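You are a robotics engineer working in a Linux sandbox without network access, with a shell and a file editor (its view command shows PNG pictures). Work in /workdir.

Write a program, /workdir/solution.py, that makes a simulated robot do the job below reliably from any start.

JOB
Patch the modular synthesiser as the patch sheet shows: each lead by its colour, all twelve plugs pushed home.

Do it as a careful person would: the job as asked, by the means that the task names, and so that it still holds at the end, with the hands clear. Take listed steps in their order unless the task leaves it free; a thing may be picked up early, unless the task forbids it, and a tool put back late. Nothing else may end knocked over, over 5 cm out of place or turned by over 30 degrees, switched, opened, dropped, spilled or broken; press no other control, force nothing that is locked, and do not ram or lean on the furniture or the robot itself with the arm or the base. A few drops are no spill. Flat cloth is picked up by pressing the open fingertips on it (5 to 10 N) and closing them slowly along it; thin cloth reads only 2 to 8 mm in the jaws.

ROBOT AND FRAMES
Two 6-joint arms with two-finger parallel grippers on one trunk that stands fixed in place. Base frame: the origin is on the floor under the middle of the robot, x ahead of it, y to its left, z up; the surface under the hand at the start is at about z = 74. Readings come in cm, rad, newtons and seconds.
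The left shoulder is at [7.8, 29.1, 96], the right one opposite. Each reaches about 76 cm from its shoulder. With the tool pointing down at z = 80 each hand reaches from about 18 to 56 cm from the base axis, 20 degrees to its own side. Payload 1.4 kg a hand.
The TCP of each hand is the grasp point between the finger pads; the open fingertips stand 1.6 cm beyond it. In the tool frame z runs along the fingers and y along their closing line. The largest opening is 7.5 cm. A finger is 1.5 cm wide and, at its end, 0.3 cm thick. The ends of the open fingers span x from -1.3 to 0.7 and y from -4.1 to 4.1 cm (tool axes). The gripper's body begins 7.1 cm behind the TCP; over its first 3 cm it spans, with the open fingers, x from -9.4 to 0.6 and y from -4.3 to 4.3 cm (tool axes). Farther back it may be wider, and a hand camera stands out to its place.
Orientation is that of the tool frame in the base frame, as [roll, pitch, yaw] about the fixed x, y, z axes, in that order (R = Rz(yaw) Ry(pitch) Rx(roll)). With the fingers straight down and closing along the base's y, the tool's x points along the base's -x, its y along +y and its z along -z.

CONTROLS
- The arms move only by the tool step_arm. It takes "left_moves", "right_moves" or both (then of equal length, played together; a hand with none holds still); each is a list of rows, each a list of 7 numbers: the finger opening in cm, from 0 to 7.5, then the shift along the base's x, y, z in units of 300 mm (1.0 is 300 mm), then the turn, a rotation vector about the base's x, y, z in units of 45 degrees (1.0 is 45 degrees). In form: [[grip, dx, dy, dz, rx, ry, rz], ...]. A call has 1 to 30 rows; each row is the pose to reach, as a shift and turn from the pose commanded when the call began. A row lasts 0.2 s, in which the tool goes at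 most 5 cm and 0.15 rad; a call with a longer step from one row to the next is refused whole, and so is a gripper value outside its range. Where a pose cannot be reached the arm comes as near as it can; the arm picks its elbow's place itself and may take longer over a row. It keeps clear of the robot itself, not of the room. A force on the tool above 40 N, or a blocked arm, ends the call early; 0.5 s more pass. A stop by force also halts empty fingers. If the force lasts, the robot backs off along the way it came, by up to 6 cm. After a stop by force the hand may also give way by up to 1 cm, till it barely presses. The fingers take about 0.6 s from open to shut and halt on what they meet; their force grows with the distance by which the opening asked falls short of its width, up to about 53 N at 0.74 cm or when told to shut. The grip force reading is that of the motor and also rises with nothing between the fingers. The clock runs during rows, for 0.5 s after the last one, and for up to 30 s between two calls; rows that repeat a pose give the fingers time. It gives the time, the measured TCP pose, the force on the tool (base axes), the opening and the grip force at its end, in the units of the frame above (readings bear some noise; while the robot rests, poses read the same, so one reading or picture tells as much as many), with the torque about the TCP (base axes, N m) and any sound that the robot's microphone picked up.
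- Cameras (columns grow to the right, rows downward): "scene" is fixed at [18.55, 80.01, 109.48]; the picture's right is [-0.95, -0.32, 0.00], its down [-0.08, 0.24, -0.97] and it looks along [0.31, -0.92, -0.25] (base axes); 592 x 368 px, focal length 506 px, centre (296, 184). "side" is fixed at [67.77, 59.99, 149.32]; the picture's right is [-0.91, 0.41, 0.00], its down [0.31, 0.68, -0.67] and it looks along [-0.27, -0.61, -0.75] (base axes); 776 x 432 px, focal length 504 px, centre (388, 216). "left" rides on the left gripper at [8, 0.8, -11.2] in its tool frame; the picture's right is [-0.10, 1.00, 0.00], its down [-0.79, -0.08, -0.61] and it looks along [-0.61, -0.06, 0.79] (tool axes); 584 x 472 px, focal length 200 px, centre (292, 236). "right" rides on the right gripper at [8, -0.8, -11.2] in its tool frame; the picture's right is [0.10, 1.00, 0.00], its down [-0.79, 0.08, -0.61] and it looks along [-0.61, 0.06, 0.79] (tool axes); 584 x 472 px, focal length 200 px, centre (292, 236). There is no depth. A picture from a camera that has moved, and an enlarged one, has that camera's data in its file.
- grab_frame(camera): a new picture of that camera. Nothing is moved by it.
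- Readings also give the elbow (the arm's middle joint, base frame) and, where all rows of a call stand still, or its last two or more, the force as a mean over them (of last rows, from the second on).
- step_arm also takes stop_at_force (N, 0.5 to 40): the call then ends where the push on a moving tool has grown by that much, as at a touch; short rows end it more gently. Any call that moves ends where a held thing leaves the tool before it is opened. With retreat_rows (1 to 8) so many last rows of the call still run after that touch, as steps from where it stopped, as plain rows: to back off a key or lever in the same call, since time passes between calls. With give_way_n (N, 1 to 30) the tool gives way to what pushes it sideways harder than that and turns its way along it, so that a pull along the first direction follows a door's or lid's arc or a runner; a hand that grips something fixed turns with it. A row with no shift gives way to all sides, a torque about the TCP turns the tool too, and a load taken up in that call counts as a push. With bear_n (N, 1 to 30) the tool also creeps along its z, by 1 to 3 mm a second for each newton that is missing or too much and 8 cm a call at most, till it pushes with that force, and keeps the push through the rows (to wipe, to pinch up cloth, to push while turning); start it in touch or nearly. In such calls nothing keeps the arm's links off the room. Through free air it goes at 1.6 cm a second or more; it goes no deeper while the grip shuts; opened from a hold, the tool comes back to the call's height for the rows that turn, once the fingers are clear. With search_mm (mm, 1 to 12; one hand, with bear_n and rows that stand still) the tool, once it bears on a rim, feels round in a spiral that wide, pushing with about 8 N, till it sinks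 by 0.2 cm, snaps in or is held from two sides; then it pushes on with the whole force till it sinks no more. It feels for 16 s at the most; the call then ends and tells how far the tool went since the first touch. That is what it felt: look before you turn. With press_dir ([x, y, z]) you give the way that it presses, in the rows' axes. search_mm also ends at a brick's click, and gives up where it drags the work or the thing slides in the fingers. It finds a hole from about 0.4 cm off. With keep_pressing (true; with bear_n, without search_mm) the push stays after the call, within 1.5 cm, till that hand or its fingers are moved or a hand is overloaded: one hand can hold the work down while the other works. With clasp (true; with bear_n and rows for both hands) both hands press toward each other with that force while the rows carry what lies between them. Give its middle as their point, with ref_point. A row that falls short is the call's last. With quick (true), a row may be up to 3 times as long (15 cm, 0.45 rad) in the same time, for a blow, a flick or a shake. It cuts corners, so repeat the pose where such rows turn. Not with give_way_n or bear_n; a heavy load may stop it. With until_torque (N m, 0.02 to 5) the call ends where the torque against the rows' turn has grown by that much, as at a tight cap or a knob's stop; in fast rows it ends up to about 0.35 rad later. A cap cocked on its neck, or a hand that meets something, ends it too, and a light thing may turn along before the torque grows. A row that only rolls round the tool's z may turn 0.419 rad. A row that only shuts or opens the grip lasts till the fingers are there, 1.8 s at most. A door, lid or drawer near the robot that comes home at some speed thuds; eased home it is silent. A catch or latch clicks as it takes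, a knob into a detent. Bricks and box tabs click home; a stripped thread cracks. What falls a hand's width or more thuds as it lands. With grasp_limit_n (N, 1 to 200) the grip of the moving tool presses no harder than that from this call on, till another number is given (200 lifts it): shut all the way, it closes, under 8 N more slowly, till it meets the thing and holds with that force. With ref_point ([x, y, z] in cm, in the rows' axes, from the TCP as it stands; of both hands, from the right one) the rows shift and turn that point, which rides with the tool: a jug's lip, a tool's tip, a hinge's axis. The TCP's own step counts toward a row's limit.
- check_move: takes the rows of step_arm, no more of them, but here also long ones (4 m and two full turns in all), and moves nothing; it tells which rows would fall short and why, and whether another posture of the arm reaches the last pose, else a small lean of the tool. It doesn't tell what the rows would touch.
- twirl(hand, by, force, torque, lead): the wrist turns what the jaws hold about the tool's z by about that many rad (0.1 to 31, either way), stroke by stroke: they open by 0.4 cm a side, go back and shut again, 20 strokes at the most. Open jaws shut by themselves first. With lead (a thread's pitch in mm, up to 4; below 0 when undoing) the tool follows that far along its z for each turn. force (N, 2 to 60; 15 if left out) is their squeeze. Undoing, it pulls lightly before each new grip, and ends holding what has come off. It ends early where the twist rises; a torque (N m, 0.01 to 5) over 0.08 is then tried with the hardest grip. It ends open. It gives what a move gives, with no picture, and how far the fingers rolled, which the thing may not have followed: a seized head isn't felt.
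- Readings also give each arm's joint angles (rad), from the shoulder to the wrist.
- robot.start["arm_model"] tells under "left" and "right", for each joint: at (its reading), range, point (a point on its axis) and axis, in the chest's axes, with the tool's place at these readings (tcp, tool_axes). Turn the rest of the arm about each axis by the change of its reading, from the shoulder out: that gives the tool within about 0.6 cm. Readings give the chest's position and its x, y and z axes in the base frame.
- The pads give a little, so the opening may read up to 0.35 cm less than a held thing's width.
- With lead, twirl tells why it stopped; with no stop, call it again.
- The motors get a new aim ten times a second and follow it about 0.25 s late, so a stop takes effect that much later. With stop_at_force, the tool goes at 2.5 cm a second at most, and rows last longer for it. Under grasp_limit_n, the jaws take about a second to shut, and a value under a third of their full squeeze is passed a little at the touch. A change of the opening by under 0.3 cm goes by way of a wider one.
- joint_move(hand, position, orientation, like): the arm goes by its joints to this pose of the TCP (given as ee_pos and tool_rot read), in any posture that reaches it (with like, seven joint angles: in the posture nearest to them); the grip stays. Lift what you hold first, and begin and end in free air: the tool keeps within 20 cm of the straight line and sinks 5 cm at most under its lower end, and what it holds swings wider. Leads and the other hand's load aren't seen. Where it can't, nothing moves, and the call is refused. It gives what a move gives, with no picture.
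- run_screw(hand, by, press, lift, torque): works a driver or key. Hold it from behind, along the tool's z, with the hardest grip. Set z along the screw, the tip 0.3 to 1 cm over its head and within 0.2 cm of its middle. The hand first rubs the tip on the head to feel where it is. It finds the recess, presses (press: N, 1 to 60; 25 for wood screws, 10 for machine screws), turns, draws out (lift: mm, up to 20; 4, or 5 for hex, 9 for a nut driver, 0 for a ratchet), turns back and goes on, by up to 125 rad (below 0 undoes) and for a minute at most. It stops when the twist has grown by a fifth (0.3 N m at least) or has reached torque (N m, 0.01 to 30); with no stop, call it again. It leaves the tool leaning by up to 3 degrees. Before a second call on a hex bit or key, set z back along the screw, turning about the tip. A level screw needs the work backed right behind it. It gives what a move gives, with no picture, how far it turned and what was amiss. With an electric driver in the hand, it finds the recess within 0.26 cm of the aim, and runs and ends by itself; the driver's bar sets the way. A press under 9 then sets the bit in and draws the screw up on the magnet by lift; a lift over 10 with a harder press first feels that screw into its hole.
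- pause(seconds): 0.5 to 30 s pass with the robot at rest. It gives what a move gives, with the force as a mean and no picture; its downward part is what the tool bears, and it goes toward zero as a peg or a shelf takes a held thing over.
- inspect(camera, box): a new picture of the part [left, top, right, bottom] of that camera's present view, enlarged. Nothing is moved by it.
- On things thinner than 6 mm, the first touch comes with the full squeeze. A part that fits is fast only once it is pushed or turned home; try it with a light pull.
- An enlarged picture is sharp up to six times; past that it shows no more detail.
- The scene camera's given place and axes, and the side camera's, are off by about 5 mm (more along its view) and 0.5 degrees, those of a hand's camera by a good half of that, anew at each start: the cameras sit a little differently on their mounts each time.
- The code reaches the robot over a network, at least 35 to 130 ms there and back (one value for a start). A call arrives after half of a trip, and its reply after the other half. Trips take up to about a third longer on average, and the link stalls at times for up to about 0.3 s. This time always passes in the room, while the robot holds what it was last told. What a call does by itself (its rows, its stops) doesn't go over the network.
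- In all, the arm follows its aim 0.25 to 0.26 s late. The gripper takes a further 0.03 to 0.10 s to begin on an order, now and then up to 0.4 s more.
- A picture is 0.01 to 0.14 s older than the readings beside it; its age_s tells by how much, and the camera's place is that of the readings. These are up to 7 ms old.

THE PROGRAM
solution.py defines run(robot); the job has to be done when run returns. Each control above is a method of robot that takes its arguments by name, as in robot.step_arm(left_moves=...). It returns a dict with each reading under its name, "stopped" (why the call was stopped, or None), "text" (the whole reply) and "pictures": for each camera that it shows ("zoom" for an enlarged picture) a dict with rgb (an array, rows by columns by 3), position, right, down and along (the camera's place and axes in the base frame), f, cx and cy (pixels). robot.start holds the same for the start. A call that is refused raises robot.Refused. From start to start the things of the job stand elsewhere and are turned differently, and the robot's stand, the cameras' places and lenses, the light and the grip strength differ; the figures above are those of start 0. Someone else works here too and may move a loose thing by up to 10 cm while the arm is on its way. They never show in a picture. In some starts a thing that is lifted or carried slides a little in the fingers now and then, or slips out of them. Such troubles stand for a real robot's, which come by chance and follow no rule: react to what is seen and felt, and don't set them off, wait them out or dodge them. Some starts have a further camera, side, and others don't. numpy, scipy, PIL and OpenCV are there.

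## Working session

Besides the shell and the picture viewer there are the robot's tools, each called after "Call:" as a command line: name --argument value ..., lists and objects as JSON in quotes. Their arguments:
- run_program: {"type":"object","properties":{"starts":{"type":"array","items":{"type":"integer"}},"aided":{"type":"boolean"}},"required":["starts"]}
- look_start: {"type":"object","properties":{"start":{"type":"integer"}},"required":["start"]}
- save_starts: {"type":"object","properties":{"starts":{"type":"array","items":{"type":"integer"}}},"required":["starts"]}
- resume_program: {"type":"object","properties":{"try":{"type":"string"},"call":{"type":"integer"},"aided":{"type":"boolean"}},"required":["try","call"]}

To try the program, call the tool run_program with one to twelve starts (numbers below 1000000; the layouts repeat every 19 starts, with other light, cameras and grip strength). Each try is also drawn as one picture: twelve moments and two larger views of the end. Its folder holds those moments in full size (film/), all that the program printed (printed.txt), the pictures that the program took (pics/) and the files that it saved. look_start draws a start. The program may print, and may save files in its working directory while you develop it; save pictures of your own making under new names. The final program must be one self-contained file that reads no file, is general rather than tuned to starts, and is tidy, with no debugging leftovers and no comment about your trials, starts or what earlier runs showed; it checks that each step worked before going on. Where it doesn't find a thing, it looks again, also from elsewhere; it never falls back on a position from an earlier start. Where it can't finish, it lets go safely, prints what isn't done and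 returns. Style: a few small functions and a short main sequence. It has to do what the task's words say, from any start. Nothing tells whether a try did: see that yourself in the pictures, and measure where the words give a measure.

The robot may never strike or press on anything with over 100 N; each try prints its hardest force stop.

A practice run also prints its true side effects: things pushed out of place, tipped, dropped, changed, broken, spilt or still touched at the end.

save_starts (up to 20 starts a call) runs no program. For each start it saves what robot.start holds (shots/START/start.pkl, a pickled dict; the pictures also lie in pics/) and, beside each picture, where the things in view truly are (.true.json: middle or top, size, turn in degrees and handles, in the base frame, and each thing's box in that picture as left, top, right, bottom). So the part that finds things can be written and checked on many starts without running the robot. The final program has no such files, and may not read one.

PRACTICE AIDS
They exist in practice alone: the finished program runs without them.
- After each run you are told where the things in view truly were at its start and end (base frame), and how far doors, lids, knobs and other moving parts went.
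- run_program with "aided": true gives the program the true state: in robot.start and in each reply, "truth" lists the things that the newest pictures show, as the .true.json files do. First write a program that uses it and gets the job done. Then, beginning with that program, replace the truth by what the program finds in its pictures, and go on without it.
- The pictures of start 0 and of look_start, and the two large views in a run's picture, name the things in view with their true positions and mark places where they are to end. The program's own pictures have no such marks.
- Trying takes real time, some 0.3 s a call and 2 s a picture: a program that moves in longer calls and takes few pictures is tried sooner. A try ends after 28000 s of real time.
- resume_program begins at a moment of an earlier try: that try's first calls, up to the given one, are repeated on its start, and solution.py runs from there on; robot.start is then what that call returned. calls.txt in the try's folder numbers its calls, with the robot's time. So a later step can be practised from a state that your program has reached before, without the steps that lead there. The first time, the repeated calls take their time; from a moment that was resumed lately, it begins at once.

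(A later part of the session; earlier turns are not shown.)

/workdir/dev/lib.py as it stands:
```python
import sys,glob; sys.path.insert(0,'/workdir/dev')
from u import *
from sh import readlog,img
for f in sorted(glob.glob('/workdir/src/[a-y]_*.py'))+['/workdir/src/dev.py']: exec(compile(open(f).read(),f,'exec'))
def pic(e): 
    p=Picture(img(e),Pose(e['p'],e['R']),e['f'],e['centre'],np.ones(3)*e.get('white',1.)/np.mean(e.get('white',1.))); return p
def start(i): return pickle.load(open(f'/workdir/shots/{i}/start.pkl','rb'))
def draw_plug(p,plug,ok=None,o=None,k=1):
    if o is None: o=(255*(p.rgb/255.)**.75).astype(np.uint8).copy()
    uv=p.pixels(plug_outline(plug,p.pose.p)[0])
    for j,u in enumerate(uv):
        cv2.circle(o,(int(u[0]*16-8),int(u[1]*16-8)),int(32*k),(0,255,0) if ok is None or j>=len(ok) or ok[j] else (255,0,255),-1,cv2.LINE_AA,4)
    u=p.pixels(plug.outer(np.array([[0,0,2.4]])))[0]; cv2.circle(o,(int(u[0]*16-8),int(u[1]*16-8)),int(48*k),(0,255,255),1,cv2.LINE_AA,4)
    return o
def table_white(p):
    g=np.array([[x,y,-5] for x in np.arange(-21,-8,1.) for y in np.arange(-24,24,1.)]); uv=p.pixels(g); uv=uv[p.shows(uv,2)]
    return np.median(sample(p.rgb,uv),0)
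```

Call:
run_program --starts '[247,248,249,250,252,254,257,259,260,261,263,264]'

```text
start 247: the program ran to its end; ended at 948 s after 623 calls; force stops 1, the hardest at 40 N; side effects: none; picture: runs/026_start247/film.png
truly, at the start (base frame, cm): red patch lead middle [33.1, 4.4, 74.3]; red plug middle [33.0, 17.6, 74.6], turned 1.0 degrees; red plug middle [33.1, -8.8, 74.6], turned 180.0 degrees; yellow patch lead middle [36.3, -0.7, 74.3]; yellow plug middle [37.4, 15.4, 74.6], turned 176.0 degrees; yellow plug middle [35.4, -16.9, 74.6], turned -3.0 degrees; blue patch lead middle [39.9, 3.8, 74.3]; blue plug middle [39.6, 22.0, 74.6], turned -179.0 degrees; blue plug middle [40.4, -14.4, 74.6], turned 2.0 degrees; green patch lead middle [70.3, 8.0, 74.3]; green plug middle [70.2, 22.2, 74.6], turned 0.0 degrees; green plug middle [70.2, -6.2, 74.6], turned 180.0 degrees; purple patch lead middle [44.5, 6.1, 74.3]; purple plug middle [44.9, 25.3, 74.6], turned 177.0 degrees; purple plug middle [44.1, -13.0, 74.6], turned 0.0 degrees; orange patch lead middle [65.2, 2.6, 74.3]
truly, at the end (base frame, cm): red patch lead middle [54.4, 22.9, 87.3]; red plug middle [53.8, 23.7, 80.0], turned 40.0 degrees; red plug middle [53.8, 20.2, 80.0], turned -158.0 degrees; yellow patch lead middle [53.1, 18.5, 88.3]; yellow plug middle [50.4, 25.5, 80.0], turned -5.0 degrees; yellow plug middle [53.8, 13.2, 80.0], turned 153.0 degrees; blue patch lead middle [54.2, 8.8, 88.9]; blue plug middle [53.8, 16.7, 80.0], turned 58.0 degrees; blue plug middle [53.7, -0.8, 80.0], turned 174.0 degrees; green patch lead middle [50.2, 0.7, 87.9]; green plug middle [50.3, 4.5, 80.0], turned -80.0 degrees; green plug middle [50.3, -2.5, 80.0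], turned -99.0 degrees; purple patch lead middle [51.2, 0.7, 89.0]; purple plug middle [50.3, 11.5, 80.0], turned -6.0 degrees; purple plug middle [50.2, -9.5, 80.0], turned 138.0 degrees; orange patch lead middle [53.8, -5.4, 87.5]
Trouble: the jaws didn't close on the plug alone
Trouble: the jaws didn't close on the plug alone
Trouble: the left arm was held up on its way
Trouble: the jaws didn't close on the plug alone
All twelve plugs are home.

start 248: the program ran to its end; ended at 1047 s after 694 calls; force stops 0; side effects: none; picture: runs/026_start248/film.png
truly, at the start (base frame, cm): red patch lead middle [32.8, -8.7, 74.3]; red plug middle [32.3, 4.4, 74.6], turned 2.0 degrees; red plug middle [33.2, -21.9, 74.6], turned -178.0 degrees; yellow patch lead middle [36.4, -3.0, 74.3]; yellow plug middle [35.8, 13.2, 74.6], turned -178.0 degrees; yellow plug middle [37.2, -19.2, 74.6], turned 3.0 degrees; blue patch lead middle [40.3, -4.1, 74.3]; blue plug middle [40.4, 14.1, 74.6], turned 180.0 degrees; blue plug middle [40.4, -22.3, 74.6], turned 0.0 degrees; green patch lead middle [70.9, 2.2, 74.3]; green plug middle [70.3, 16.4, 74.6], turned 2.0 degrees; green plug middle [71.2, -12.0, 74.6], turned -179.0 degrees; purple patch lead middle [43.3, -4.7, 74.3]; purple plug middle [43.3, 14.5, 74.6], turned 179.0 degrees; purple plug middle [43.3, -23.9, 74.6], turned 1.0 degrees; orange patch lead middle [68.3, -7.5, 74.3]
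truly, at the end (base frame, cm): red patch lead middle [53.4, 9.3, 87.0]; red plug middle [52.5, 12.7, 80.0], turned 13.0 degrees; red plug middle [52.9, 9.1, 80.0], turned 134.0 degrees; yellow patch lead middle [52.6, 7.5, 88.3]; yellow plug middle [48.9, 14.0, 80.0], turned 2.0 degrees; yellow plug middle [53.7, 2.2, 80.0], turned 118.0 degrees; blue patch lead middle [55.0, -2.0, 88.8]; blue plug middle [53.3, 5.7, 80.0], turned 100.0 degrees; blue plug middle [55.3, -11.7, 80.0], turned 171.0 degrees; green patch lead middle [53.3, -8.2, 86.8]; green plug middle [51.3, -6.9, 80.0], turned 94.0 degrees; green plug middle [52.2, -13.8, 80.0], turned -174.0 degrees; purple patch lead middle [49.2, -8.8, 85.2]; purple plug middle [52.9, -20.8, 80.0], turned 55.0 degrees; purple plug middle [50.5, 0.1, 80.0], turned -32.0 degrees; orange patch lead middle [56.6, -18.6, 87.0]
Trouble: the purple plug isn't seen to sit well in the jaws
All twelve plugs are home.

start 249: the program ran to its end; ended at 732 s after 500 calls; force stops 1, the hardest at 43 N; side effects: none; picture: runs/026_start249/film.png
truly, at the start (base frame, cm): red patch lead middle [33.9, 19.8, 74.3]; red plug middle [24.5, 29.1, 74.6], turned 46.0 degrees; red plug middle [43.2, 10.5, 74.6], turned -135.0 degrees; yellow patch lead middle [32.3, 27.0, 74.3]; yellow plug middle [21.1, 38.7, 74.6], turned -136.0 degrees; yellow plug middle [43.6, 15.4, 74.6], turned 44.0 degrees; blue patch lead middle [34.9, 29.2, 74.3]; blue plug middle [22.1, 42.1, 74.6], turned -135.0 degrees; blue plug middle [47.9, 16.3, 74.6], turned 45.0 degrees; green patch lead middle [54.6, 51.8, 74.3]; green plug middle [44.5, 61.8, 74.6], turned 45.0 degrees; green plug middle [64.6, 41.7, 74.6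], turned -135.0 degrees; purple patch lead middle [37.5, 30.8, 74.3]; purple plug middle [23.9, 44.4, 74.6], turned -136.0 degrees; purple plug middle [51.1, 17.3, 74.6], turned 46.0 degrees; orange patch lead middle [54.0, 48.2, 74.3]
truly, at the end (base frame, cm): red patch lead middle [39.5, 47.9, 86.9]; red plug middle [36.7, 49.9, 80.0], turned 67.0 degrees; red plug middle [39.0, 47.3, 80.0], turned -172.0 degrees; yellow patch lead middle [39.6, 46.0, 88.3]; yellow plug middle [33.0, 49.0, 80.1], turned 67.0 degrees; yellow plug middle [43.6, 42.0, 80.1], turned 156.0 degrees; blue patch lead middle [48.7, 36.8, 88.5]; blue plug middle [41.3, 44.6, 80.1], turned 36.0 degrees; blue plug middle [52.8, 31.4, 80.0], turned -167.0 degrees; green patch lead middle [50.6, 29.8, 87.5]; green plug middle [46.8, 33.2, 80.0], turned -36.0 degrees; green plug middle [51.4, 27.9, 80.0], turned -104.0 degrees; purple patch lead middle [50.1, 30.9, 89.0]; purple plug middle [42.2, 38.4, 80.0], turned 55.0 degrees; purple plug middle [55.9, 22.6, 80.0], turned -179.0 degrees; orange patch lead middle [57.3, 26.8, 87.3]
Trouble: the purple plug isn't seen to sit well in the jaws
All twelve plugs are home.

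start 250: the program ran to its end; ended at 956 s after 623 calls; force stops 0; side effects: none; picture: runs/026_start250/film.png
truly, at the start (base frame, cm): red patch lead middle [28.6, -10.2, 74.3]; red plug middle [28.5, 3.0, 74.6], turned 0.0 degrees; red plug middle [28.5, -23.4, 74.6], turned 180.0 degrees; yellow patch lead middle [31.3, -6.5, 74.3]; yellow plug middle [30.7, 9.7, 74.6], turned -178.0 degrees; yellow plug middle [32.1, -22.7, 74.6], turned 3.0 degrees; blue patch lead middle [35.3, -9.1, 74.3]; blue plug middle [35.4, 9.1, 74.6], turned 180.0 degrees; blue plug middle [35.4, -27.3, 74.6], turned 0.0 degrees; green patch lead middle [66.3, -11.9, 74.3]; green plug middle [66.7, 2.3, 74.6], turned -2.0 degrees; green plug middle [65.7, -26.1, 74.6], turned 178.0 degrees; purple patch lead middle [40.8, -11.1, 74.3]; purple plug middle [41.8, 8.1, 74.6], turned 176.0 degrees; purple plug middle [39.9, -30.3, 74.6], turned -2.0 degrees; orange patch lead middle [62.6, -5.6, 74.3]
truly, at the end (base frame, cm): red patch lead middle [51.4, 9.0, 87.0]; red plug middle [50.4, 9.6, 80.0], turned 80.0 degrees; red plug middle [50.4, 6.1, 80.0], turned 175.0 degrees; yellow patch lead middle [49.7, 6.0, 88.4]; yellow plug middle [47.0, 11.3, 80.0], turned 51.0 degrees; yellow plug middle [50.4, -0.9, 80.0], turned -177.0 degrees; blue patch lead middle [51.1, -5.4, 88.9]; blue plug middle [50.4, 2.6, 80.0], turned 65.0 degrees; blue plug middle [50.5, -14.9, 80.0], turned 170.0 degrees; green patch lead middle [44.4, -15.0, 81.3]; green plug middle [47.1, -9.7, 80.0], turned -61.0 degrees; green plug middle [47.1, -16.7, 80.0], turned -86.0 degrees; purple patch lead middle [47.5, -15.2, 84.3]; purple plug middle [47.0, -2.7, 80.0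], turned -8.0 degrees; purple plug middle [47.1, -23.7, 80.0], turned 118.0 degrees; orange patch lead middle [51.2, -18.5, 87.0]
Trouble: the jaws didn't close on the plug alone
Trouble: the jaws didn't close on the plug alone
Trouble: the jaws didn't close on the plug alone
All twelve plugs are home.

start 252: the program ran to its end; ended at 908 s after 572 calls; force stops 0; side effects: none; picture: runs/026_start252/film.png
truly, at the start (base frame, cm): red patch lead middle [33.0, -2.0, 74.3]; red plug middle [33.1, 11.2, 74.6], turned 0.0 degrees; red plug middle [32.8, -15.2, 74.6], turned 179.0 degrees; yellow patch lead middle [36.0, 1.4, 74.3]; yellow plug middle [35.9, 17.6, 74.6], turned -179.0 degrees; yellow plug middle [36.4, -14.8, 74.6], turned 1.0 degrees; blue patch lead middle [38.6, -4.7, 74.3]; blue plug middle [39.7, 13.5, 74.6], turned 176.0 degrees; blue plug middle [37.7, -22.9, 74.6], turned -3.0 degrees; green patch lead middle [65.1, -11.6, 74.5]; green plug middle [67.9, -25.5, 74.6], turned -171.0 degrees; purple patch lead middle [42.8, -7.5, 74.3]; purple plug middle [42.7, 11.7, 74.6], turned 179.0 degrees; purple plug middle [42.9, -26.7, 74.6], turned 1.0 degrees; orange patch lead middle [65.0, 3.0, 74.3]; orange plug middle [66.3, 16.1, 74.6], turned -5.0 degrees
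truly, at the end (base frame, cm): red patch lead middle [52.3, 10.7, 87.0]; red plug middle [51.8, 14.0, 80.0], turned 4.0 degrees; red plug middle [51.9, 10.4, 80.0], turned 153.0 degrees; yellow patch lead middle [52.0, 8.8, 88.1]; yellow plug middle [48.4, 15.7, 80.0], turned -1.0 degrees; yellow plug middle [51.9, 3.5, 80.0], turned 115.0 degrees; blue patch lead middle [52.8, -2.4, 88.9]; blue plug middle [51.9, 7.0, 80.0], turned 49.0 degrees; blue plug middle [52.1, -10.5, 80.0], turned 110.0 degrees; green patch lead middle [49.0, -9.3, 87.9]; green plug middle [48.6, -5.3, 80.0], turned -77.0 degrees; green plug middle [48.7, -12.3, 80.1], turned -99.0 degrees; purple patch lead middle [49.6, -8.0, 89.0]; purple plug middle [48.6, 1.7, 80.1], turned 37.0 degrees; purple plug middle [48.7, -19.3, 80.1], turned -153.0 degrees; orange patch lead middle [53.0, -14.7, 87.1]
Trouble: the orange plug isn't where it was seen
Trouble: the orange plug isn't seen to sit well in the jaws
Trouble: the orange plug isn't where it was seen
All twelve plugs are home.

start 254: the program ran to its end; ended at 915 s after 595 calls; force stops 0; side effects: none; picture: runs/026_start254/film.png
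truly, at the start (base frame, cm): red patch lead middle [30.1, 25.6, 74.3]; red plug middle [20.8, 35.0, 74.6], turned 45.0 degrees; red plug middle [39.3, 16.2, 74.6], turned -136.0 degrees; yellow patch lead middle [31.3, 28.5, 74.3]; yellow plug middle [19.9, 40.0, 74.6], turned -135.0 degrees; yellow plug middle [42.8, 17.1, 74.6], turned 45.0 degrees; blue patch lead middle [34.9, 29.2, 74.3]; blue plug middle [22.1, 42.1, 74.6], turned -135.0 degrees; blue plug middle [47.9, 16.3, 74.6], turned 45.0 degrees; green patch lead middle [61.8, 45.6, 74.3]; green plug middle [52.0, 55.8, 74.6], turned 44.0 degrees; green plug middle [71.6, 35.3, 74.6], turned -137.0 degrees; purple patch lead middle [38.9, 31.3, 74.3]; purple plug middle [25.6, 45.2, 74.6], turned -137.0 degrees; purple plug middle [52.3, 17.5, 74.6], turned 45.0 degrees; orange patch lead middle [50.1, 53.4, 74.3]
truly, at the end (base frame, cm): red patch lead middle [36.0, 51.1, 85.2]; red plug middle [32.6, 53.6, 80.0], turned 76.0 degrees; red plug middle [35.0, 51.0, 80.0], turned -118.0 degrees; yellow patch lead middle [36.3, 49.7, 88.0]; yellow plug middle [39.7, 45.8, 80.0], turned 48.0 degrees; yellow plug middle [28.9, 52.6, 80.0], turned -174.0 degrees; blue patch lead middle [44.2, 43.3, 88.7]; blue plug middle [49.0, 35.4, 80.1], turned 55.0 degrees; blue plug middle [37.3, 48.4, 80.1], turned -115.0 degrees; green patch lead middle [45.6, 35.1, 87.6]; green plug middle [42.9, 37.0, 80.0], turned 34.0 degrees; green plug middle [47.7, 31.8, 80.0], turned -45.0 degrees; purple patch lead middle [46.7, 35.1, 88.8]; purple plug middle [38.3, 42.2, 80.0], turned 53.0 degrees; purple plug middle [52.3, 26.6, 80.0], turned 163.0 degrees; orange patch lead middle [54.0, 30.4, 86.8]
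Trouble: the left arm was held up on its way
Trouble: the left arm was held up on its way
Trouble: the green plug isn't where it was seen
Trouble: the green plug isn't seen to sit well in the jaws
All twelve plugs are home.

start 257: the program ran to its end; ended at 973 s after 589 calls; force stops 0; side effects: none; picture: runs/026_start257/film.png
truly, at the start (base frame, cm): red patch lead middle [33.9, 9.6, 74.3]; red plug middle [33.7, 22.8, 74.6], turned 1.0 degrees; red plug middle [33.9, -3.6, 74.6], turned 180.0 degrees; yellow patch lead middle [37.3, 8.0, 74.3]; yellow plug middle [37.4, 24.2, 74.6], turned 180.0 degrees; yellow plug middle [37.4, -8.2, 74.6], turned 0.0 degrees; blue patch lead middle [40.3, 5.9, 74.3]; blue plug middle [40.4, 24.1, 74.6], turned 180.0 degrees; blue plug middle [40.4, -12.3, 74.6], turned 0.0 degrees; green patch lead middle [74.5, 11.8, 74.3]; green plug middle [76.0, 25.9, 74.6], turned -6.0 degrees; green plug middle [72.9, -2.3, 74.6], turned 173.0 degrees; purple patch lead middle [43.3, 5.3, 74.3]; purple plug middle [43.3, 24.5, 74.6], turned 179.0 degrees; purple plug middle [43.3, -13.9, 74.6], turned 1.0 degrees; orange patch lead middle [66.4, 3.6, 74.3]
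truly, at the end (base frame, cm): red patch lead middle [53.6, 18.3, 87.3]; red plug middle [52.9, 19.0, 80.0], turned 66.0 degrees; red plug middle [52.8, 15.5, 80.0], turned -177.0 degrees; yellow patch lead middle [50.4, 10.0, 84.7]; yellow plug middle [49.6, 20.8, 80.1], turned -6.0 degrees; yellow plug middle [52.5, 8.5, 80.1], turned 92.0 degrees; blue patch lead middle [48.6, 3.7, 85.0]; blue plug middle [52.6, 12.0, 80.0], turned 74.0 degrees; blue plug middle [51.9, -5.5, 80.0], turned 167.0 degrees; green patch lead middle [51.3, -1.4, 85.4]; green plug middle [48.7, -0.1, 80.0], turned -43.0 degrees; green plug middle [48.4, -7.1, 80.0], turned 168.0 degrees; purple patch lead middle [50.7, -2.7, 86.7]; purple plug middle [49.0, 6.9, 80.0], turned 16.0 degrees; purple plug middle [48.1, -14.1, 80.1], turned 136.0 degrees; orange patch lead middle [52.0, -9.2, 87.1]
Trouble: the jaws didn't close on the plug alone
Trouble: the right arm was held up on its way
Trouble: the right arm was held up on its way
All twelve plugs are home.

start 259: the program ran to its end; ended at 895 s after 558 calls; force stops 0; side effects: none; picture: runs/026_start259/film.png
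truly, at the start (base frame, cm): red patch lead middle [32.9, -10.4, 74.3]; red plug middle [32.7, 2.8, 74.6], turned 1.0 degrees; red plug middle [33.0, -23.5, 74.6], turned -180.0 degrees; yellow patch lead middle [36.9, -3.5, 74.3]; yellow plug middle [37.2, 12.7, 74.6], turned 179.0 degrees; yellow plug middle [36.8, -19.7, 74.6], turned 0.0 degrees; blue patch lead middle [40.3, -4.1, 74.3]; blue plug middle [40.4, 14.1, 74.6], turned 180.0 degrees; blue plug middle [40.4, -22.3, 74.6], turned 0.0 degrees; green patch lead middle [71.4, -0.1, 74.3]; green plug middle [71.8, 14.1, 74.6], turned -1.0 degrees; green plug middle [71.0, -14.3, 74.6], turned 178.0 degrees; purple patch lead middle [43.3, -4.7, 74.3]; purple plug middle [43.3, 14.5, 74.6], turned 179.0 degrees; purple plug middle [43.3, -23.9, 74.6], turned 1.0 degrees; orange patch lead middle [67.9, 5.9, 74.3]
truly, at the end (base frame, cm): red patch lead middle [54.0, 5.6, 86.9]; red plug middle [53.6, 9.1, 80.0], turned 3.0 degrees; red plug middle [53.4, 5.6, 80.0], turned 129.0 degrees; yellow patch lead middle [53.0, 4.1, 88.3]; yellow plug middle [50.2, 10.9, 80.0], turned -9.0 degrees; yellow plug middle [53.2, -1.4, 80.0], turned 146.0 degrees; blue patch lead middle [53.3, -7.4, 89.0]; blue plug middle [53.3, 2.1, 80.0], turned 11.0 degrees; blue plug middle [52.8, -15.4, 80.0], turned 80.0 degrees; green patch lead middle [48.6, -14.5, 87.6]; green plug middle [49.5, -10.0, 80.1], turned -87.0 degrees; green plug middle [49.3, -17.1, 80.1], turned -100.0 degrees; purple patch lead middle [49.9, -13.1, 88.7]; purple plug middle [49.7, -3.1, 80.0], turned 85.0 degrees; purple plug middle [49.1, -24.0, 80.1], turned 131.0 degrees; orange patch lead middle [54.1, -20.1, 87.2]
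All twelve plugs are home.

start 260: the program ran to its end; ended at 965 s after 604 calls; force stops 0; side effects: none; picture: runs/026_start260/film.png
truly, at the start (base frame, cm): red patch lead middle [29.9, 24.9, 74.3]; red plug middle [20.9, 34.6, 74.6], turned 43.0 degrees; red plug middle [38.8, 15.1, 74.6], turned -138.0 degrees; yellow patch lead middle [34.9, 24.9, 74.3]; yellow plug middle [23.6, 36.5, 74.6], turned -136.0 degrees; yellow plug middle [46.3, 13.4, 74.6], turned 45.0 degrees; blue patch lead middle [38.5, 25.6, 74.3]; blue plug middle [25.7, 38.5, 74.6], turned -135.0 degrees; blue plug middle [51.4, 12.8, 74.6], turned 45.0 degrees; green patch lead middle [58.2, 48.3, 74.3]; green plug middle [48.1, 58.3, 74.6], turned 45.0 degrees; green plug middle [68.2, 38.2, 74.6], turned -135.0 degrees; purple patch lead middle [41.0, 27.3, 74.3]; purple plug middle [27.4, 40.9, 74.6], turned -136.0 degrees; purple plug middle [54.6, 13.8, 74.6], turned 46.0 degrees; orange patch lead middle [60.5, 40.8, 74.3]
truly, at the end (base frame, cm): red patch lead middle [41.1, 41.1, 86.9]; red plug middle [38.1, 42.9, 80.0], turned 54.0 degrees; red plug middle [40.8, 40.6, 80.0], turned -157.0 degrees; yellow patch lead middle [41.7, 39.7, 88.2]; yellow plug middle [34.5, 41.5, 80.0], turned 70.0 degrees; yellow plug middle [46.0, 36.0, 80.0], turned -173.0 degrees; blue patch lead middle [50.9, 32.7, 89.0]; blue plug middle [43.4, 38.3, 80.0], turned 50.0 degrees; blue plug middle [56.5, 26.8, 80.0], turned 167.0 degrees; green patch lead middle [53.1, 21.1, 83.2]; green plug middle [50.3, 27.7, 80.0], turned -34.0 degrees; green plug middle [55.6, 23.1, 80.0], turned -70.0 degrees; purple patch lead middle [52.5, 25.3, 85.3]; purple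 plug middle [45.1, 32.3, 80.0], turned 25.0 degrees; purple plug middle [60.8, 18.4, 80.0], turned -163.0 degrees; orange patch lead middle [61.6, 22.6, 87.2]
Trouble: the left arm was held up on its way
Trouble: the purple plug isn't where it was seen
Trouble: the purple plug isn't where it was seen
All twelve plugs are home.

start 261: the program ran to its end; ended at 1548 s after 1016 calls; force stops 0; side effects: none; picture: runs/026_start261/film.png
truly, at the start (base frame, cm): red patch lead middle [34.0, -12.8, 74.3]; red plug middle [34.1, 0.4, 74.6], turned 0.0 degrees; red plug middle [33.7, -26.0, 74.6], turned 179.0 degrees; yellow patch lead middle [36.2, 4.3, 74.3]; yellow plug middle [35.6, 20.5, 74.6], turned -178.0 degrees; yellow plug middle [36.9, -11.9, 74.6], turned 3.0 degrees; blue patch lead middle [38.7, -4.5, 74.3]; blue plug middle [39.5, 13.7, 74.6], turned 178.0 degrees; blue plug middle [37.9, -22.7, 74.6], turned -2.0 degrees; green patch lead middle [70.7, 2.1, 74.3]; green plug middle [70.7, 16.3, 74.6], turned 0.0 degrees; green plug middle [70.6, -12.1, 74.6], turned 179.0 degrees; purple patch lead middle [41.4, 1.3, 74.3]; purple plug middle [40.1, 20.4, 74.6], turned -175.0 degrees; purple plug middle [42.9, -17.9, 74.6], turned 4.0 degrees; orange patch lead middle [66.3, 3.0, 74.3]
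truly, at the end (base frame, cm): red patch lead middle [54.4, 12.1, 87.3]; red plug middle [53.7, 13.0, 80.1], turned 59.0 degrees; red plug middle [53.6, 9.5, 80.0], turned 166.0 degrees; yellow patch lead middle [53.0, 7.9, 88.3]; yellow plug middle [50.4, 14.9, 80.0], turned 2.0 degrees; yellow plug middle [53.4, 2.5, 80.0], turned 88.0 degrees; blue patch lead middle [53.8, -2.0, 88.9]; blue plug middle [53.5, 6.0, 80.0], turned 69.0 degrees; blue plug middle [52.9, -11.5, 80.0], turned 171.0 degrees; green patch lead middle [48.0, -9.4, 83.2]; green plug middle [49.7, -6.1, 80.0], turned 177.0 degrees; green plug middle [49.5, -13.1, 80.0], turned 81.0 degrees; purple patch lead middle [49.7, -10.0, 89.1]; purple plug middle [49.9, 0.9, 80.0], turned 29.0 degrees; purple plug middle [49.2, -20.1, 80.1], turned 41.0 degrees; orange patch lead middle [53.3, -18.4, 87.0]
Trouble: the orange plug isn't where it was seen
Trouble: the green plug isn't where it was seen
Trouble: the jaws didn't close on the plug alone
Trouble: the green plug isn't where it was seen
Trouble: no loose green plug is in view
Trouble: the green plug isn't where it was seen
Trouble: the green plug isn't where it was seen
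Trouble: the green plug isn't seen to sit well in the jaws
All twelve plugs are home.

start 263: the program ran to its end; ended at 780 s after 499 calls; force stops 0; side effects: none; picture: runs/026_start263/film.png
truly, at the start (base frame, cm): red patch lead middle [36.7, 17.5, 74.3]; red plug middle [27.4, 26.9, 74.6], turned 45.0 degrees; red plug middle [45.8, 8.0, 74.6], turned -136.0 degrees; yellow patch lead middle [37.2, 22.2, 74.3]; yellow plug middle [25.7, 33.5, 74.6], turned -135.0 degrees; yellow plug middle [48.9, 11.0, 74.6], turned 46.0 degrees; blue patch lead middle [42.9, 19.7, 74.3]; blue plug middle [30.4, 33.0, 74.6], turned -137.0 degrees; blue plug middle [55.4, 6.6, 74.6], turned 44.0 degrees; green patch lead middle [57.1, 49.8, 74.3]; green plug middle [47.1, 59.9, 74.6], turned 45.0 degrees; green plug middle [67.0, 39.6, 74.6], turned -136.0 degrees; purple patch lead middle [41.8, 25.6, 74.3]; purple plug middle [28.4, 39.4, 74.6], turned -137.0 degrees; purple plug middle [55.2, 11.8, 74.6], turned 45.0 degrees; orange patch lead middle [62.4, 39.0, 74.3]
truly, at the end (base frame, cm): red patch lead middle [45.8, 38.1, 87.2]; red plug middle [43.3, 40.1, 80.0], turned 54.0 degrees; red plug middle [45.8, 37.6, 80.0], turned 174.0 degrees; yellow patch lead middle [46.5, 36.2, 88.3]; yellow plug middle [39.7, 38.9, 80.0], turned 46.0 degrees; yellow plug middle [50.8, 32.7, 80.0], turned -179.0 degrees; blue patch lead middle [55.2, 28.7, 89.0]; blue plug middle [48.3, 35.2, 80.0], turned 49.0 degrees; blue plug middle [60.7, 22.8, 80.0], turned 148.0 degrees; green patch lead middle [58.5, 20.4, 82.3]; green plug middle [59.5, 19.1, 80.0], turned -5.0 degrees; green plug middle [54.5, 24.1, 80.0], turned 15.0 degrees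; purple patch lead middle [57.7, 22.2, 89.0]; purple plug middle [49.6, 29.0, 80.0], turned 67.0 degrees; purple plug middle [64.4, 14.2, 80.0], turned 177.0 degrees; orange patch lead middle [65.7, 18.2, 87.1]
All twelve plugs are home.

start 264: the program ran to its end; ended at 833 s after 530 calls; force stops 0; side effects: none; picture: runs/026_start264/film.png
truly, at the start (base frame, cm): red patch lead middle [33.0, -17.5, 74.3]; red plug middle [32.7, -4.3, 74.6], turned 2.0 degrees; red plug middle [33.2, -30.7, 74.6], turned -179.0 degrees; yellow patch lead middle [36.3, -13.5, 74.3]; yellow plug middle [36.5, 2.7, 74.6], turned 179.0 degrees; yellow plug middle [36.3, -29.7, 74.6], turned 0.0 degrees; blue patch lead middle [39.8, -19.7, 74.3]; blue plug middle [39.6, -1.5, 74.6], turned -180.0 degrees; blue plug middle [40.1, -37.9, 74.6], turned 1.0 degrees; green patch lead middle [70.3, -12.0, 74.3]; green plug middle [70.2, 2.2, 74.6], turned 0.0 degrees; green plug middle [70.2, -26.2, 74.6], turned 180.0 degrees; purple patch lead middle [42.9, -15.1, 74.3]; purple plug middle [42.7, 4.1, 74.6], turned 179.0 degrees; purple plug middle [43.1, -34.3, 74.6], turned 2.0 degrees; orange patch lead middle [67.1, -18.5, 74.3]
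truly, at the end (base frame, cm): red patch lead middle [53.1, -1.7, 86.8]; red plug middle [52.5, 1.9, 80.0], turned 15.0 degrees; red plug middle [52.4, -1.6, 80.0], turned 115.0 degrees; yellow patch lead middle [51.5, -3.4, 88.3]; yellow plug middle [49.1, 3.8, 80.0], turned -1.0 degrees; yellow plug middle [52.2, -8.6, 80.0], turned 121.0 degrees; blue patch lead middle [52.5, -11.7, 84.3]; blue plug middle [52.3, -5.0, 80.1], turned 57.0 degrees; blue plug middle [51.9, -22.6, 80.0], turned 174.0 degrees; green patch lead middle [49.7, -20.2, 86.3]; green plug middle [48.5, -24.3, 80.1], turned 77.0 degrees; green plug middle [48.7, -17.2, 80.1], turned -43.0 degrees; purple patch lead middle [49.6, -21.2, 89.0]; purple plug middle [48.8, -10.2, 80.0], turned 7.0 degrees; purple plug middle [48.4, -31.3, 80.1], turned 108.0 degrees; orange patch lead middle [52.5, -26.2, 87.1]
All twelve plugs are home.
```

```bash
cd /workdir; cmp solution.py old/final_026.py && echo same; ls runs/026_start247 runs/026_start247/film; ls runs/026_start247/pics | tail -8; ls runs/026_start247/pics | wc -l; tail -12 runs/026_start247/calls.txt | cut -c1-160; cat dev/last.py; ls shots | tr '\n' ' '
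```

```text
same
runs/026_start247:
calls.txt
film
film.png
pics
printed.txt
solution.py

runs/026_start247/film:
00_0s.png
01_33s.png
02_66s.png
03_119s.png
04_169s.png
05_229s.png
06_319s.png
07_447s.png
08_588s.png
09_728s.png
10_853s.png
11_948s.png
670_zoom.json
670_zoom.png
671_zoom.json
671_zoom.png
673_left.json
673_left.png
674_zoom.json
674_zoom.png
364
612 935.3 s step_arm
613 936.2 s step_arm
614 938.7 s step_arm
615 938.8 s grab_frame
616 939.2 s inspect
617 939.7 s inspect
618 940.1 s inspect
619 940.3 s inspect
620 943.2 s step_arm
621 943.2 s grab_frame
622 943.8 s inspect
623 947.6 s step_arm
# last located front survey of each run
import sys; sys.path.insert(0,'/workdir/dev')
exec(open('/workdir/dev/lib.py').read())
ims=[];names=[]
for d in sorted(glob.glob(f'/workdir/runs/{sys.argv[1]}*')):
    L=readlog(d.split('/')[-1]); T=float(sys.argv[2]) if len(sys.argv)>2 else 1e9
    e=[e for e in L if e['tag']=='located' and e['p'][2]>18 and e['p'][0]<-8 and e['clock']<T][-1]; p=pic(e)
    G=grid(np.arange(10,-27,-.125),np.arange(32,-32,-.125),[-4.7]).reshape(296,512,3)
    o=sample(p.rgb,p.pixels(G.reshape(-1,3)).reshape(296,512,2)); ims.append((255*(o/255.)**.7).astype(np.uint8)); names.append(d[-3:]+' %.0f'%e['clock'])
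save('a',mont(ims,3,1,names))
0 1 10 100 101 102 103 104 106 107 108 109 11 110 111 112 113 114 115 12 13 14 15 16 17 18 2 3 4 5 6 7 8 9 95 96 97 98 99 
```

View /workdir/runs/026_start261/film.png

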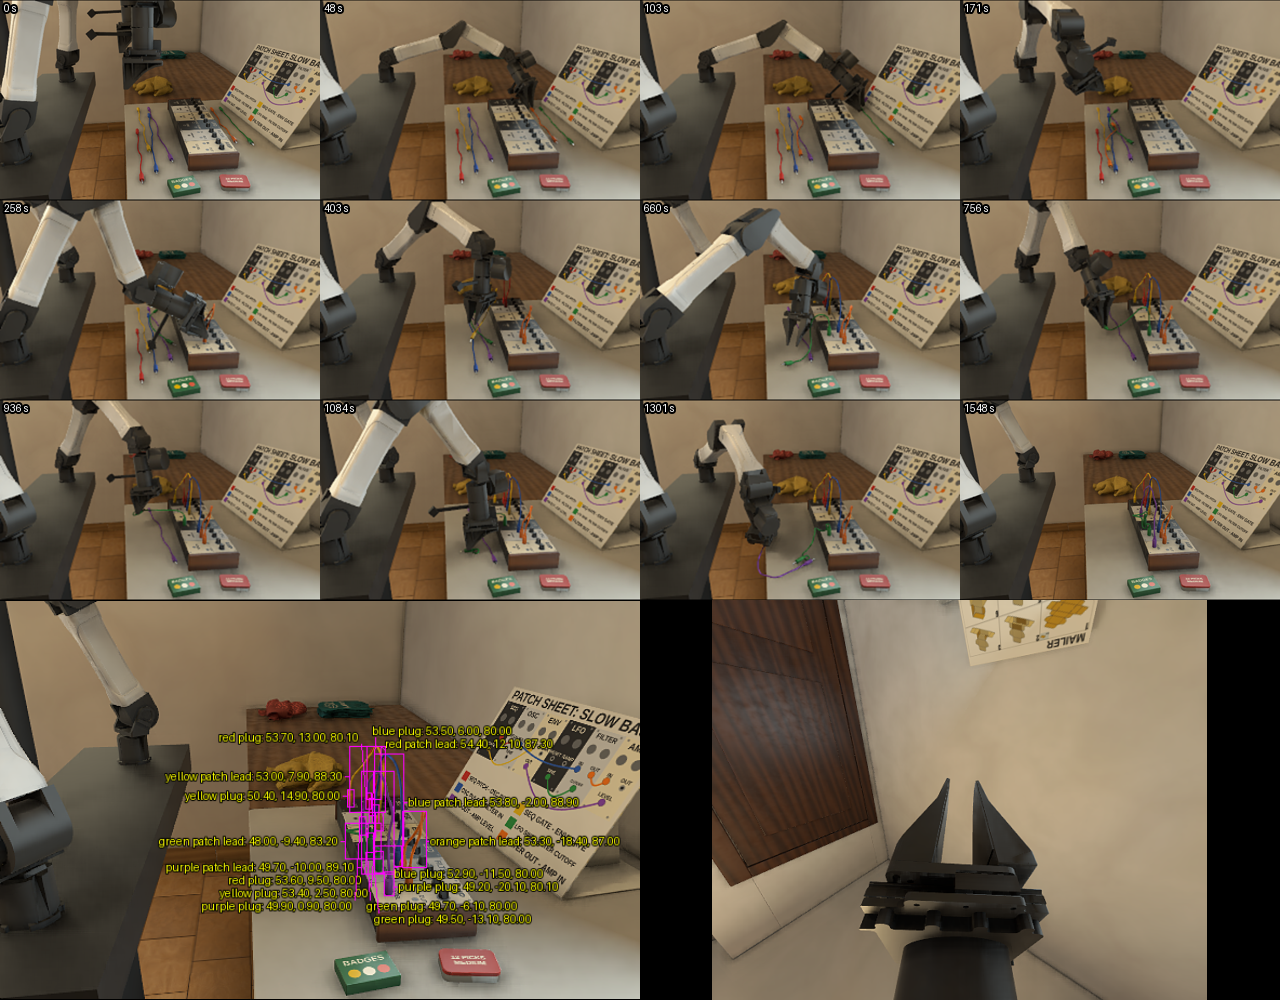

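```bash
cd /workdir; cmp solution.py old/final_026.py && echo same; ls runs | grep 026; ls runs/026_start247; ls runs/026_start247/pics | tail -20; ls runs/026_start247/film
```

```text
same
026_start247
026_start248
026_start249
026_start250
026_start252
026_start254
026_start257
026_start259
026_start260
026_start261
026_start263
026_start264
calls.txt
film
film.png
pics
printed.txt
solution.py
653_left.json
653_left.png
654_zoom.json
654_zoom.png
657_zoom.json
657_zoom.png
667_left.json
667_left.png
668_zoom.json
668_zoom.png
669_zoom.json
669_zoom.png
670_zoom.json
670_zoom.png
671_zoom.json
671_zoom.png
673_left.json
673_left.png
674_zoom.json
674_zoom.png
00_0s.png
01_33s.png
02_66s.png
03_119s.png
04_169s.png
05_229s.png
06_319s.png
07_447s.png
08_588s.png
09_728s.png
10_853s.png
11_948s.png
```

```bash
cd /workdir; sed -n 1,260p solution.py
```

```text
"""Patch the modular synthesiser as its patch sheet shows.

Lengths are in cm. Work is planned in the synth frame: the origin lies on the panel in the middle of the rear row
of jacks, x points to the rear, y to the left and z up.
"""
from contextlib import suppress
from dataclasses import dataclass, replace
from itertools import chain

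import cv2
import numpy as np
from scipy.spatial import cKDTree
from scipy.spatial.transform import Rotation

X, Y, Z = np.eye(3)
HANDS = ("left", "right")

# The patch: each lead's hue (degrees), length, and two jacks, in an order in which no plug bars the way to a later one.
LEADS = {"orange": (24, 22, "FILTER OUT", "AMP IN"), "red": (1.5, 22, "SEQ PITCH", "OSC PITCH"),
         "yellow": (49, 28, "ENV GATE", "SEQ GATE"), "blue": (223.5, 32, "OSC PULSE", "FILTER IN"),
         "green": (136, 24, "LFO SINE", "FILTER CUTOFF"), "purple": (264, 34, "ENV OUT", "AMP LEVEL")}

# The synthesiser.
MODULES = {"SEQ": ("CLOCK", "PITCH", "GATE"), "OSC": ("PITCH", "PULSE", "SINE"), "ENV": ("GATE", "PEAK", "OUT"),
           "LFO": ("RESET", "RAMP", "SINE"), "FILTER": ("IN", "OUT", "CUTOFF"), "AMP": ("IN", "OUT", "LEVEL")}
JACKS = {f"{module} {name}": np.array([x, 17.5 - 7 * m + y, 0.0])
         for m, (module, names) in enumerate(MODULES.items())
         for name, (x, y) in zip(names, ((0, 1.75), (0, -1.75), (-3.4, 0)))}
DARK_MODULES = (0, 3)
PANEL_FRONT, PANEL_REAR = -5.52, 7.93
CASE = (-5.8, -22.3, -9), (8.1, 22.3, 0)
TABLE = -5.0
TABLE_HEIGHT = 74.0

# A plug's pose has z along the pin and its origin FACE behind the front face. The profile is the radius by z.
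FACE, PIN_LENGTH, PLUG_RADIUS = 1.0, 1.4, 0.6
TIP = (FACE + PIN_LENGTH) * Z
PLUG_PROFILE = ((-2.45, -2.4, -1.62, -1.6, -1.2, FACE), (0.2, 0.265, 0.38, 0.45, 0.6, 0.6))
LOOSE = 0.25  # a plug that stands higher than this above the panel is not home
ROUNDS = 3

# The arms.
SHOULDERS = {"left": np.array([6.0, 30.0, 96.0]), "right": np.array([6.0, -30.0, 96.0])}
TRUNK = ((-20, -1, 76), (17.5, 45.5, 86)), ((-2, 23, 76), (14, 37, 125))  # two boxes; its right half mirrors them
SHOULDER_OFFSET, UPPER_ARM, FOREARM, FOREARM_BEND, WRIST_LINK = 2.0, 26.4, 25.225, 0.2402, 7.4
WRIST_TO_TCP = np.array([4.4, 0.0, 16.63])
FINGERTIP = np.array([0.125, 0.0, 1.6])
JOINT_LOW = np.array([-2.5, -1.5, 0.47, -1.51, -1.35, -2.03])
JOINT_HIGH = np.array([2.5, 2.0, 3.02, 1.51, 1.35, 2.03])
EASY_LOW, EASY_HIGH = JOINT_LOW + [0, 0, 0.08, 0.11, 0, 0], JOINT_HIGH - [0, 0, 0, 0.11, 0, 0]  # for passing through
SLACK = np.array([0.005, 0.0135, 0.009, 0.006, 0.008, 0.0065])  # rad by which friction keeps each joint behind its aim
STIFFNESS = np.array([8000, 8000, 8000, 1000, 1000, 1000])  # N cm / rad


# ---------------------------------------------------------------- geometry

def norm(v):
    return np.linalg.norm(v, axis=-1)


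def unit(v):
    return v / (norm(v)[..., None] + 1e-12)


def dot(a, b):
    return (a * b).sum(-1)


def heading(angle):
    return np.stack([np.cos(angle), np.sin(angle), 0 * angle], -1)


def turn(rotvec):
    return Rotation.from_rotvec(rotvec).as_matrix()


def rotvec(R):
    return Rotation.from_matrix(R).as_rotvec()


@dataclass
class Pose:
    """A position and three axes (the columns of R), or a stack of such."""
    p: np.ndarray
    R: np.ndarray

    def __matmul__(self, other):
        return Pose(self.p + (self.R @ other.p[..., None])[..., 0], self.R @ other.R)

    def __getitem__(self, index):
        return Pose(self.p[index], self.R[index])

    def inverse(self):
        back = np.swapaxes(self.R, -1, -2)
        return Pose(-(back @ self.p[..., None])[..., 0], back)

    def outer(self, points):
        return points @ np.swapaxes(self.R, -1, -2) + self.p[..., None, :]

    def inner(self, points):
        return (points - self.p[..., None, :]) @ self.R

    def shifted(self, by):
        p = self.p + by
        return Pose(p, np.broadcast_to(self.R, p.shape + (3,)))

    def twisted(self, twist):
        """Turned about its own position by twist[:3], then shifted by twist[3:]."""
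        return Pose(self.p + twist[..., 3:], turn(twist[..., :3]) @ self.R)

    def twist_to(self, other):
        return np.concatenate([rotvec(other.R @ np.swapaxes(self.R, -1, -2)), other.p - self.p], -1)


def pointing(p, z):
    """Poses at p with their z along the given directions."""
    p, z = np.broadcast_arrays(p, unit(z))
    x = unit(np.cross(np.where(abs(z[..., 2:]) < 0.95, Z, X), z))
    return Pose(p, np.stack([x, np.cross(z, x), z], -1))


def aligned(plug, other):
    """The pose `other`, spun about its z to be as like `plug` as can be."""
    a, b = plug.R[:, 2], other.R[:, 2]
    return Pose(other.p, turn(unit(np.cross(a, b)) * np.arctan2(norm(np.cross(a, b)), a @ b)) @ plug.R)


def home_pose(jack):
    return pointing(JACKS[jack] + FACE * Z, -Z)


def joint_angles(hand, tool):
    """The joint angles for tool poses in the base frame. Where one is out of reach, the arm comes out straight."""
    x, y, z = np.moveaxis(tool.R, -1, 0)
    wrist = tool.p - tool.R @ WRIST_TO_TCP - SHOULDERS[hand]
    swing = np.arctan2(wrist[..., 1], wrist[..., 0])
    out, side = heading(swing), heading(swing + np.pi / 2)
    pitch = np.arctan2(dot(z, out), z[..., 2]) % (2 * np.pi)
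    hinge = np.sin(pitch)[..., None] * Z - np.cos(pitch)[..., None] * out
    r = norm(wrist[..., :2]) - SHOULDER_OFFSET - WRIST_LINK * np.sin(pitch)
    h = wrist[..., 2] - WRIST_LINK * np.cos(pitch)
    bend = np.arccos(np.clip((r * r + h * h - UPPER_ARM ** 2 - FOREARM ** 2) / (2 * UPPER_ARM * FOREARM), -1, 1))
    lift = np.arctan2(r, h) - np.arctan2(FOREARM * np.sin(bend), UPPER_ARM + FOREARM * np.cos(bend))
    return np.stack([swing, lift, bend + FOREARM_BEND, pitch - lift - bend - FOREARM_BEND,
                     np.arcsin(np.clip(dot(z, side), -1, 1)), np.arctan2(dot(y, hinge), -dot(x, hinge))], -1)


def joint_margin(q):
    return np.minimum(q - JOINT_LOW, JOINT_HIGH - q).min(-1)


def limited(q, low=JOINT_LOW, high=JOINT_HIGH):
    """Joint angles cut to their ranges. An arm that is too straight bends without turning away."""
    return np.clip(q + np.maximum(low[2] - q[..., 2:3], 0) * [0, -0.49, 1, -0.51, 0, 0], low, high)


def arm_chain(hand, q):
    """For joint angles: a point on each joint's axis, each axis, and the tool's pose, in the base frame."""
    swing, lift, elbow, nod, yaw, roll = np.moveaxis(q[..., None], -2, 0)
    out, side = heading(swing[..., 0]), heading(swing[..., 0] + np.pi / 2)

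    def link(pitch):
        return np.sin(pitch) * out + np.cos(pitch) * Z

    pitch = lift + elbow + nod
    steps = [SHOULDERS[hand] + 0 * out, SHOULDER_OFFSET * out, UPPER_ARM * link(lift),
             FOREARM * link(lift + elbow - FOREARM_BEND), WRIST_LINK * link(pitch), 0 * out]
    points = np.cumsum(np.stack(steps, -2), -2)
    hinge = link(pitch - np.pi / 2)
    z = np.cos(yaw) * link(pitch) + np.sin(yaw) * side
    x = np.sin(roll) * np.cross(hinge, z) - np.cos(roll) * hinge
    R = np.stack([x, np.cross(z, x), z], -1)
    axes = np.stack([Z + 0 * out, side, side, side, hinge, z], -2)
    return points, axes, Pose(points[..., -1, :] + R @ WRIST_TO_TCP, R)


def box_distance(points, low, high):
    beyond = np.maximum(np.float32(low) - points, points - np.float32(high))
    return norm(np.maximum(beyond, 0)) + np.minimum(beyond.max(-1), 0)


def finely(path):
    """A path with nine more points between each two."""
    return np.vstack([np.linspace(a, b, 10, endpoint=False) for a, b in zip(path, path[1:])] + [path[-1]])


def grid(*axes):
    """Every combination of the values, one a row."""
    return np.stack(np.meshgrid(*axes, indexing="ij"), -1).reshape(-1, len(axes)).astype(float)

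# ---------------------------------------------------------------- pictures

@dataclass
class Picture:
    rgb: np.ndarray
    pose: Pose
    f: float
    centre: np.ndarray
    white: np.ndarray = 1.0

    @staticmethod
    def of(data):
        axes = Rotation.from_matrix(np.stack([data["right"], data["down"], data["along"]], 1)).as_matrix()
        return Picture(np.asarray(data["rgb"]), Pose(np.array(data["position"], float), axes), data["f"],
                       np.array([data["cx"], data["cy"]]))

    @property
    def size(self):
        return np.array(self.rgb.shape[1::-1])

    def pixels(self, points, pose=None):
        seen = (pose or self.pose).inner(points)
        return np.where(seen[..., 2:] > 1, self.centre + self.f * seen[..., :2] / np.maximum(seen[..., 2:], 1), -1e4)

    def rays(self, pixels):
        """The ways from the camera through pixels, each 1 cm deep."""
        return np.concatenate([(pixels - self.centre) / self.f, 1 + 0 * pixels[..., :1]], -1) @ self.pose.R.T

    def scale(self, point):
        """Pixels per cm at a point."""
        return self.f / dot(point - self.pose.p, self.pose.R[:, 2])

    def shows(self, pixels, border=0):
        return ((pixels > border) & (pixels < self.size - border)).all(-1)

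    def normals(self, points, tangents, outward):
        """The picture's unit normals to edges that run along `tangents`, on the side of `outward`."""
        here = self.pixels(points)
        normal = unit((self.pixels(points + 0.01 * tangents) - here)[:, ::-1] * [1, -1])
        return normal * np.sign(dot(self.pixels(points + 0.01 * outward) - here, normal))[:, None]


def sample(image, pixels):
    grid = (pixels.reshape(-1, pixels.shape[-2], 2) - 0.5).astype(np.float32)
    return cv2.remap(image, grid, None, cv2.INTER_LINEAR).reshape(pixels.shape[:-1] + image.shape[2:])


def blur(image, sigma):
    return cv2.GaussianBlur(image, (0, 0), sigma)


def nearest_edge(image, pixels, normals, reach, mask=None):
    """Along each normal, the place of the nearest strong rise of a grey image, and the rise there.

    With a mask, the image is in colour, and any change of it counts where the mask rises.
    """
    steps = np.arange(-reach - 1, reach + 1.1, 0.5)
    places = pixels[:, None] + steps[:, None] * normals[:, None]
    profile = sample(image, places)
    rise, steps, places = profile[:, 2:] - profile[:, :-2], steps[1:-1], places[:, 1:-1]
    if mask is not None:
        inside, outside = (sample(mask, places + gap * normals[:, None]) for gap in (3, -3))
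        rise = norm(rise) * np.clip(3 * (inside - outside), 0, 1)
    best = np.clip(np.argmax(rise * np.exp(-0.22 * (steps / reach) ** 2), 1), 1, len(steps) - 2)
    before, peak, after = (rise[np.arange(len(best)), best + k] for k in (-1, 0, 1))
    is_peak = (peak >= before) & (peak >= after)
    offset = steps[best] + is_peak * 0.25 * (before - after) / np.minimum(before - 2 * peak + after, -1e-6)
    return pixels + offset[:, None] * normals, np.maximum(peak, 0) * is_peak
```

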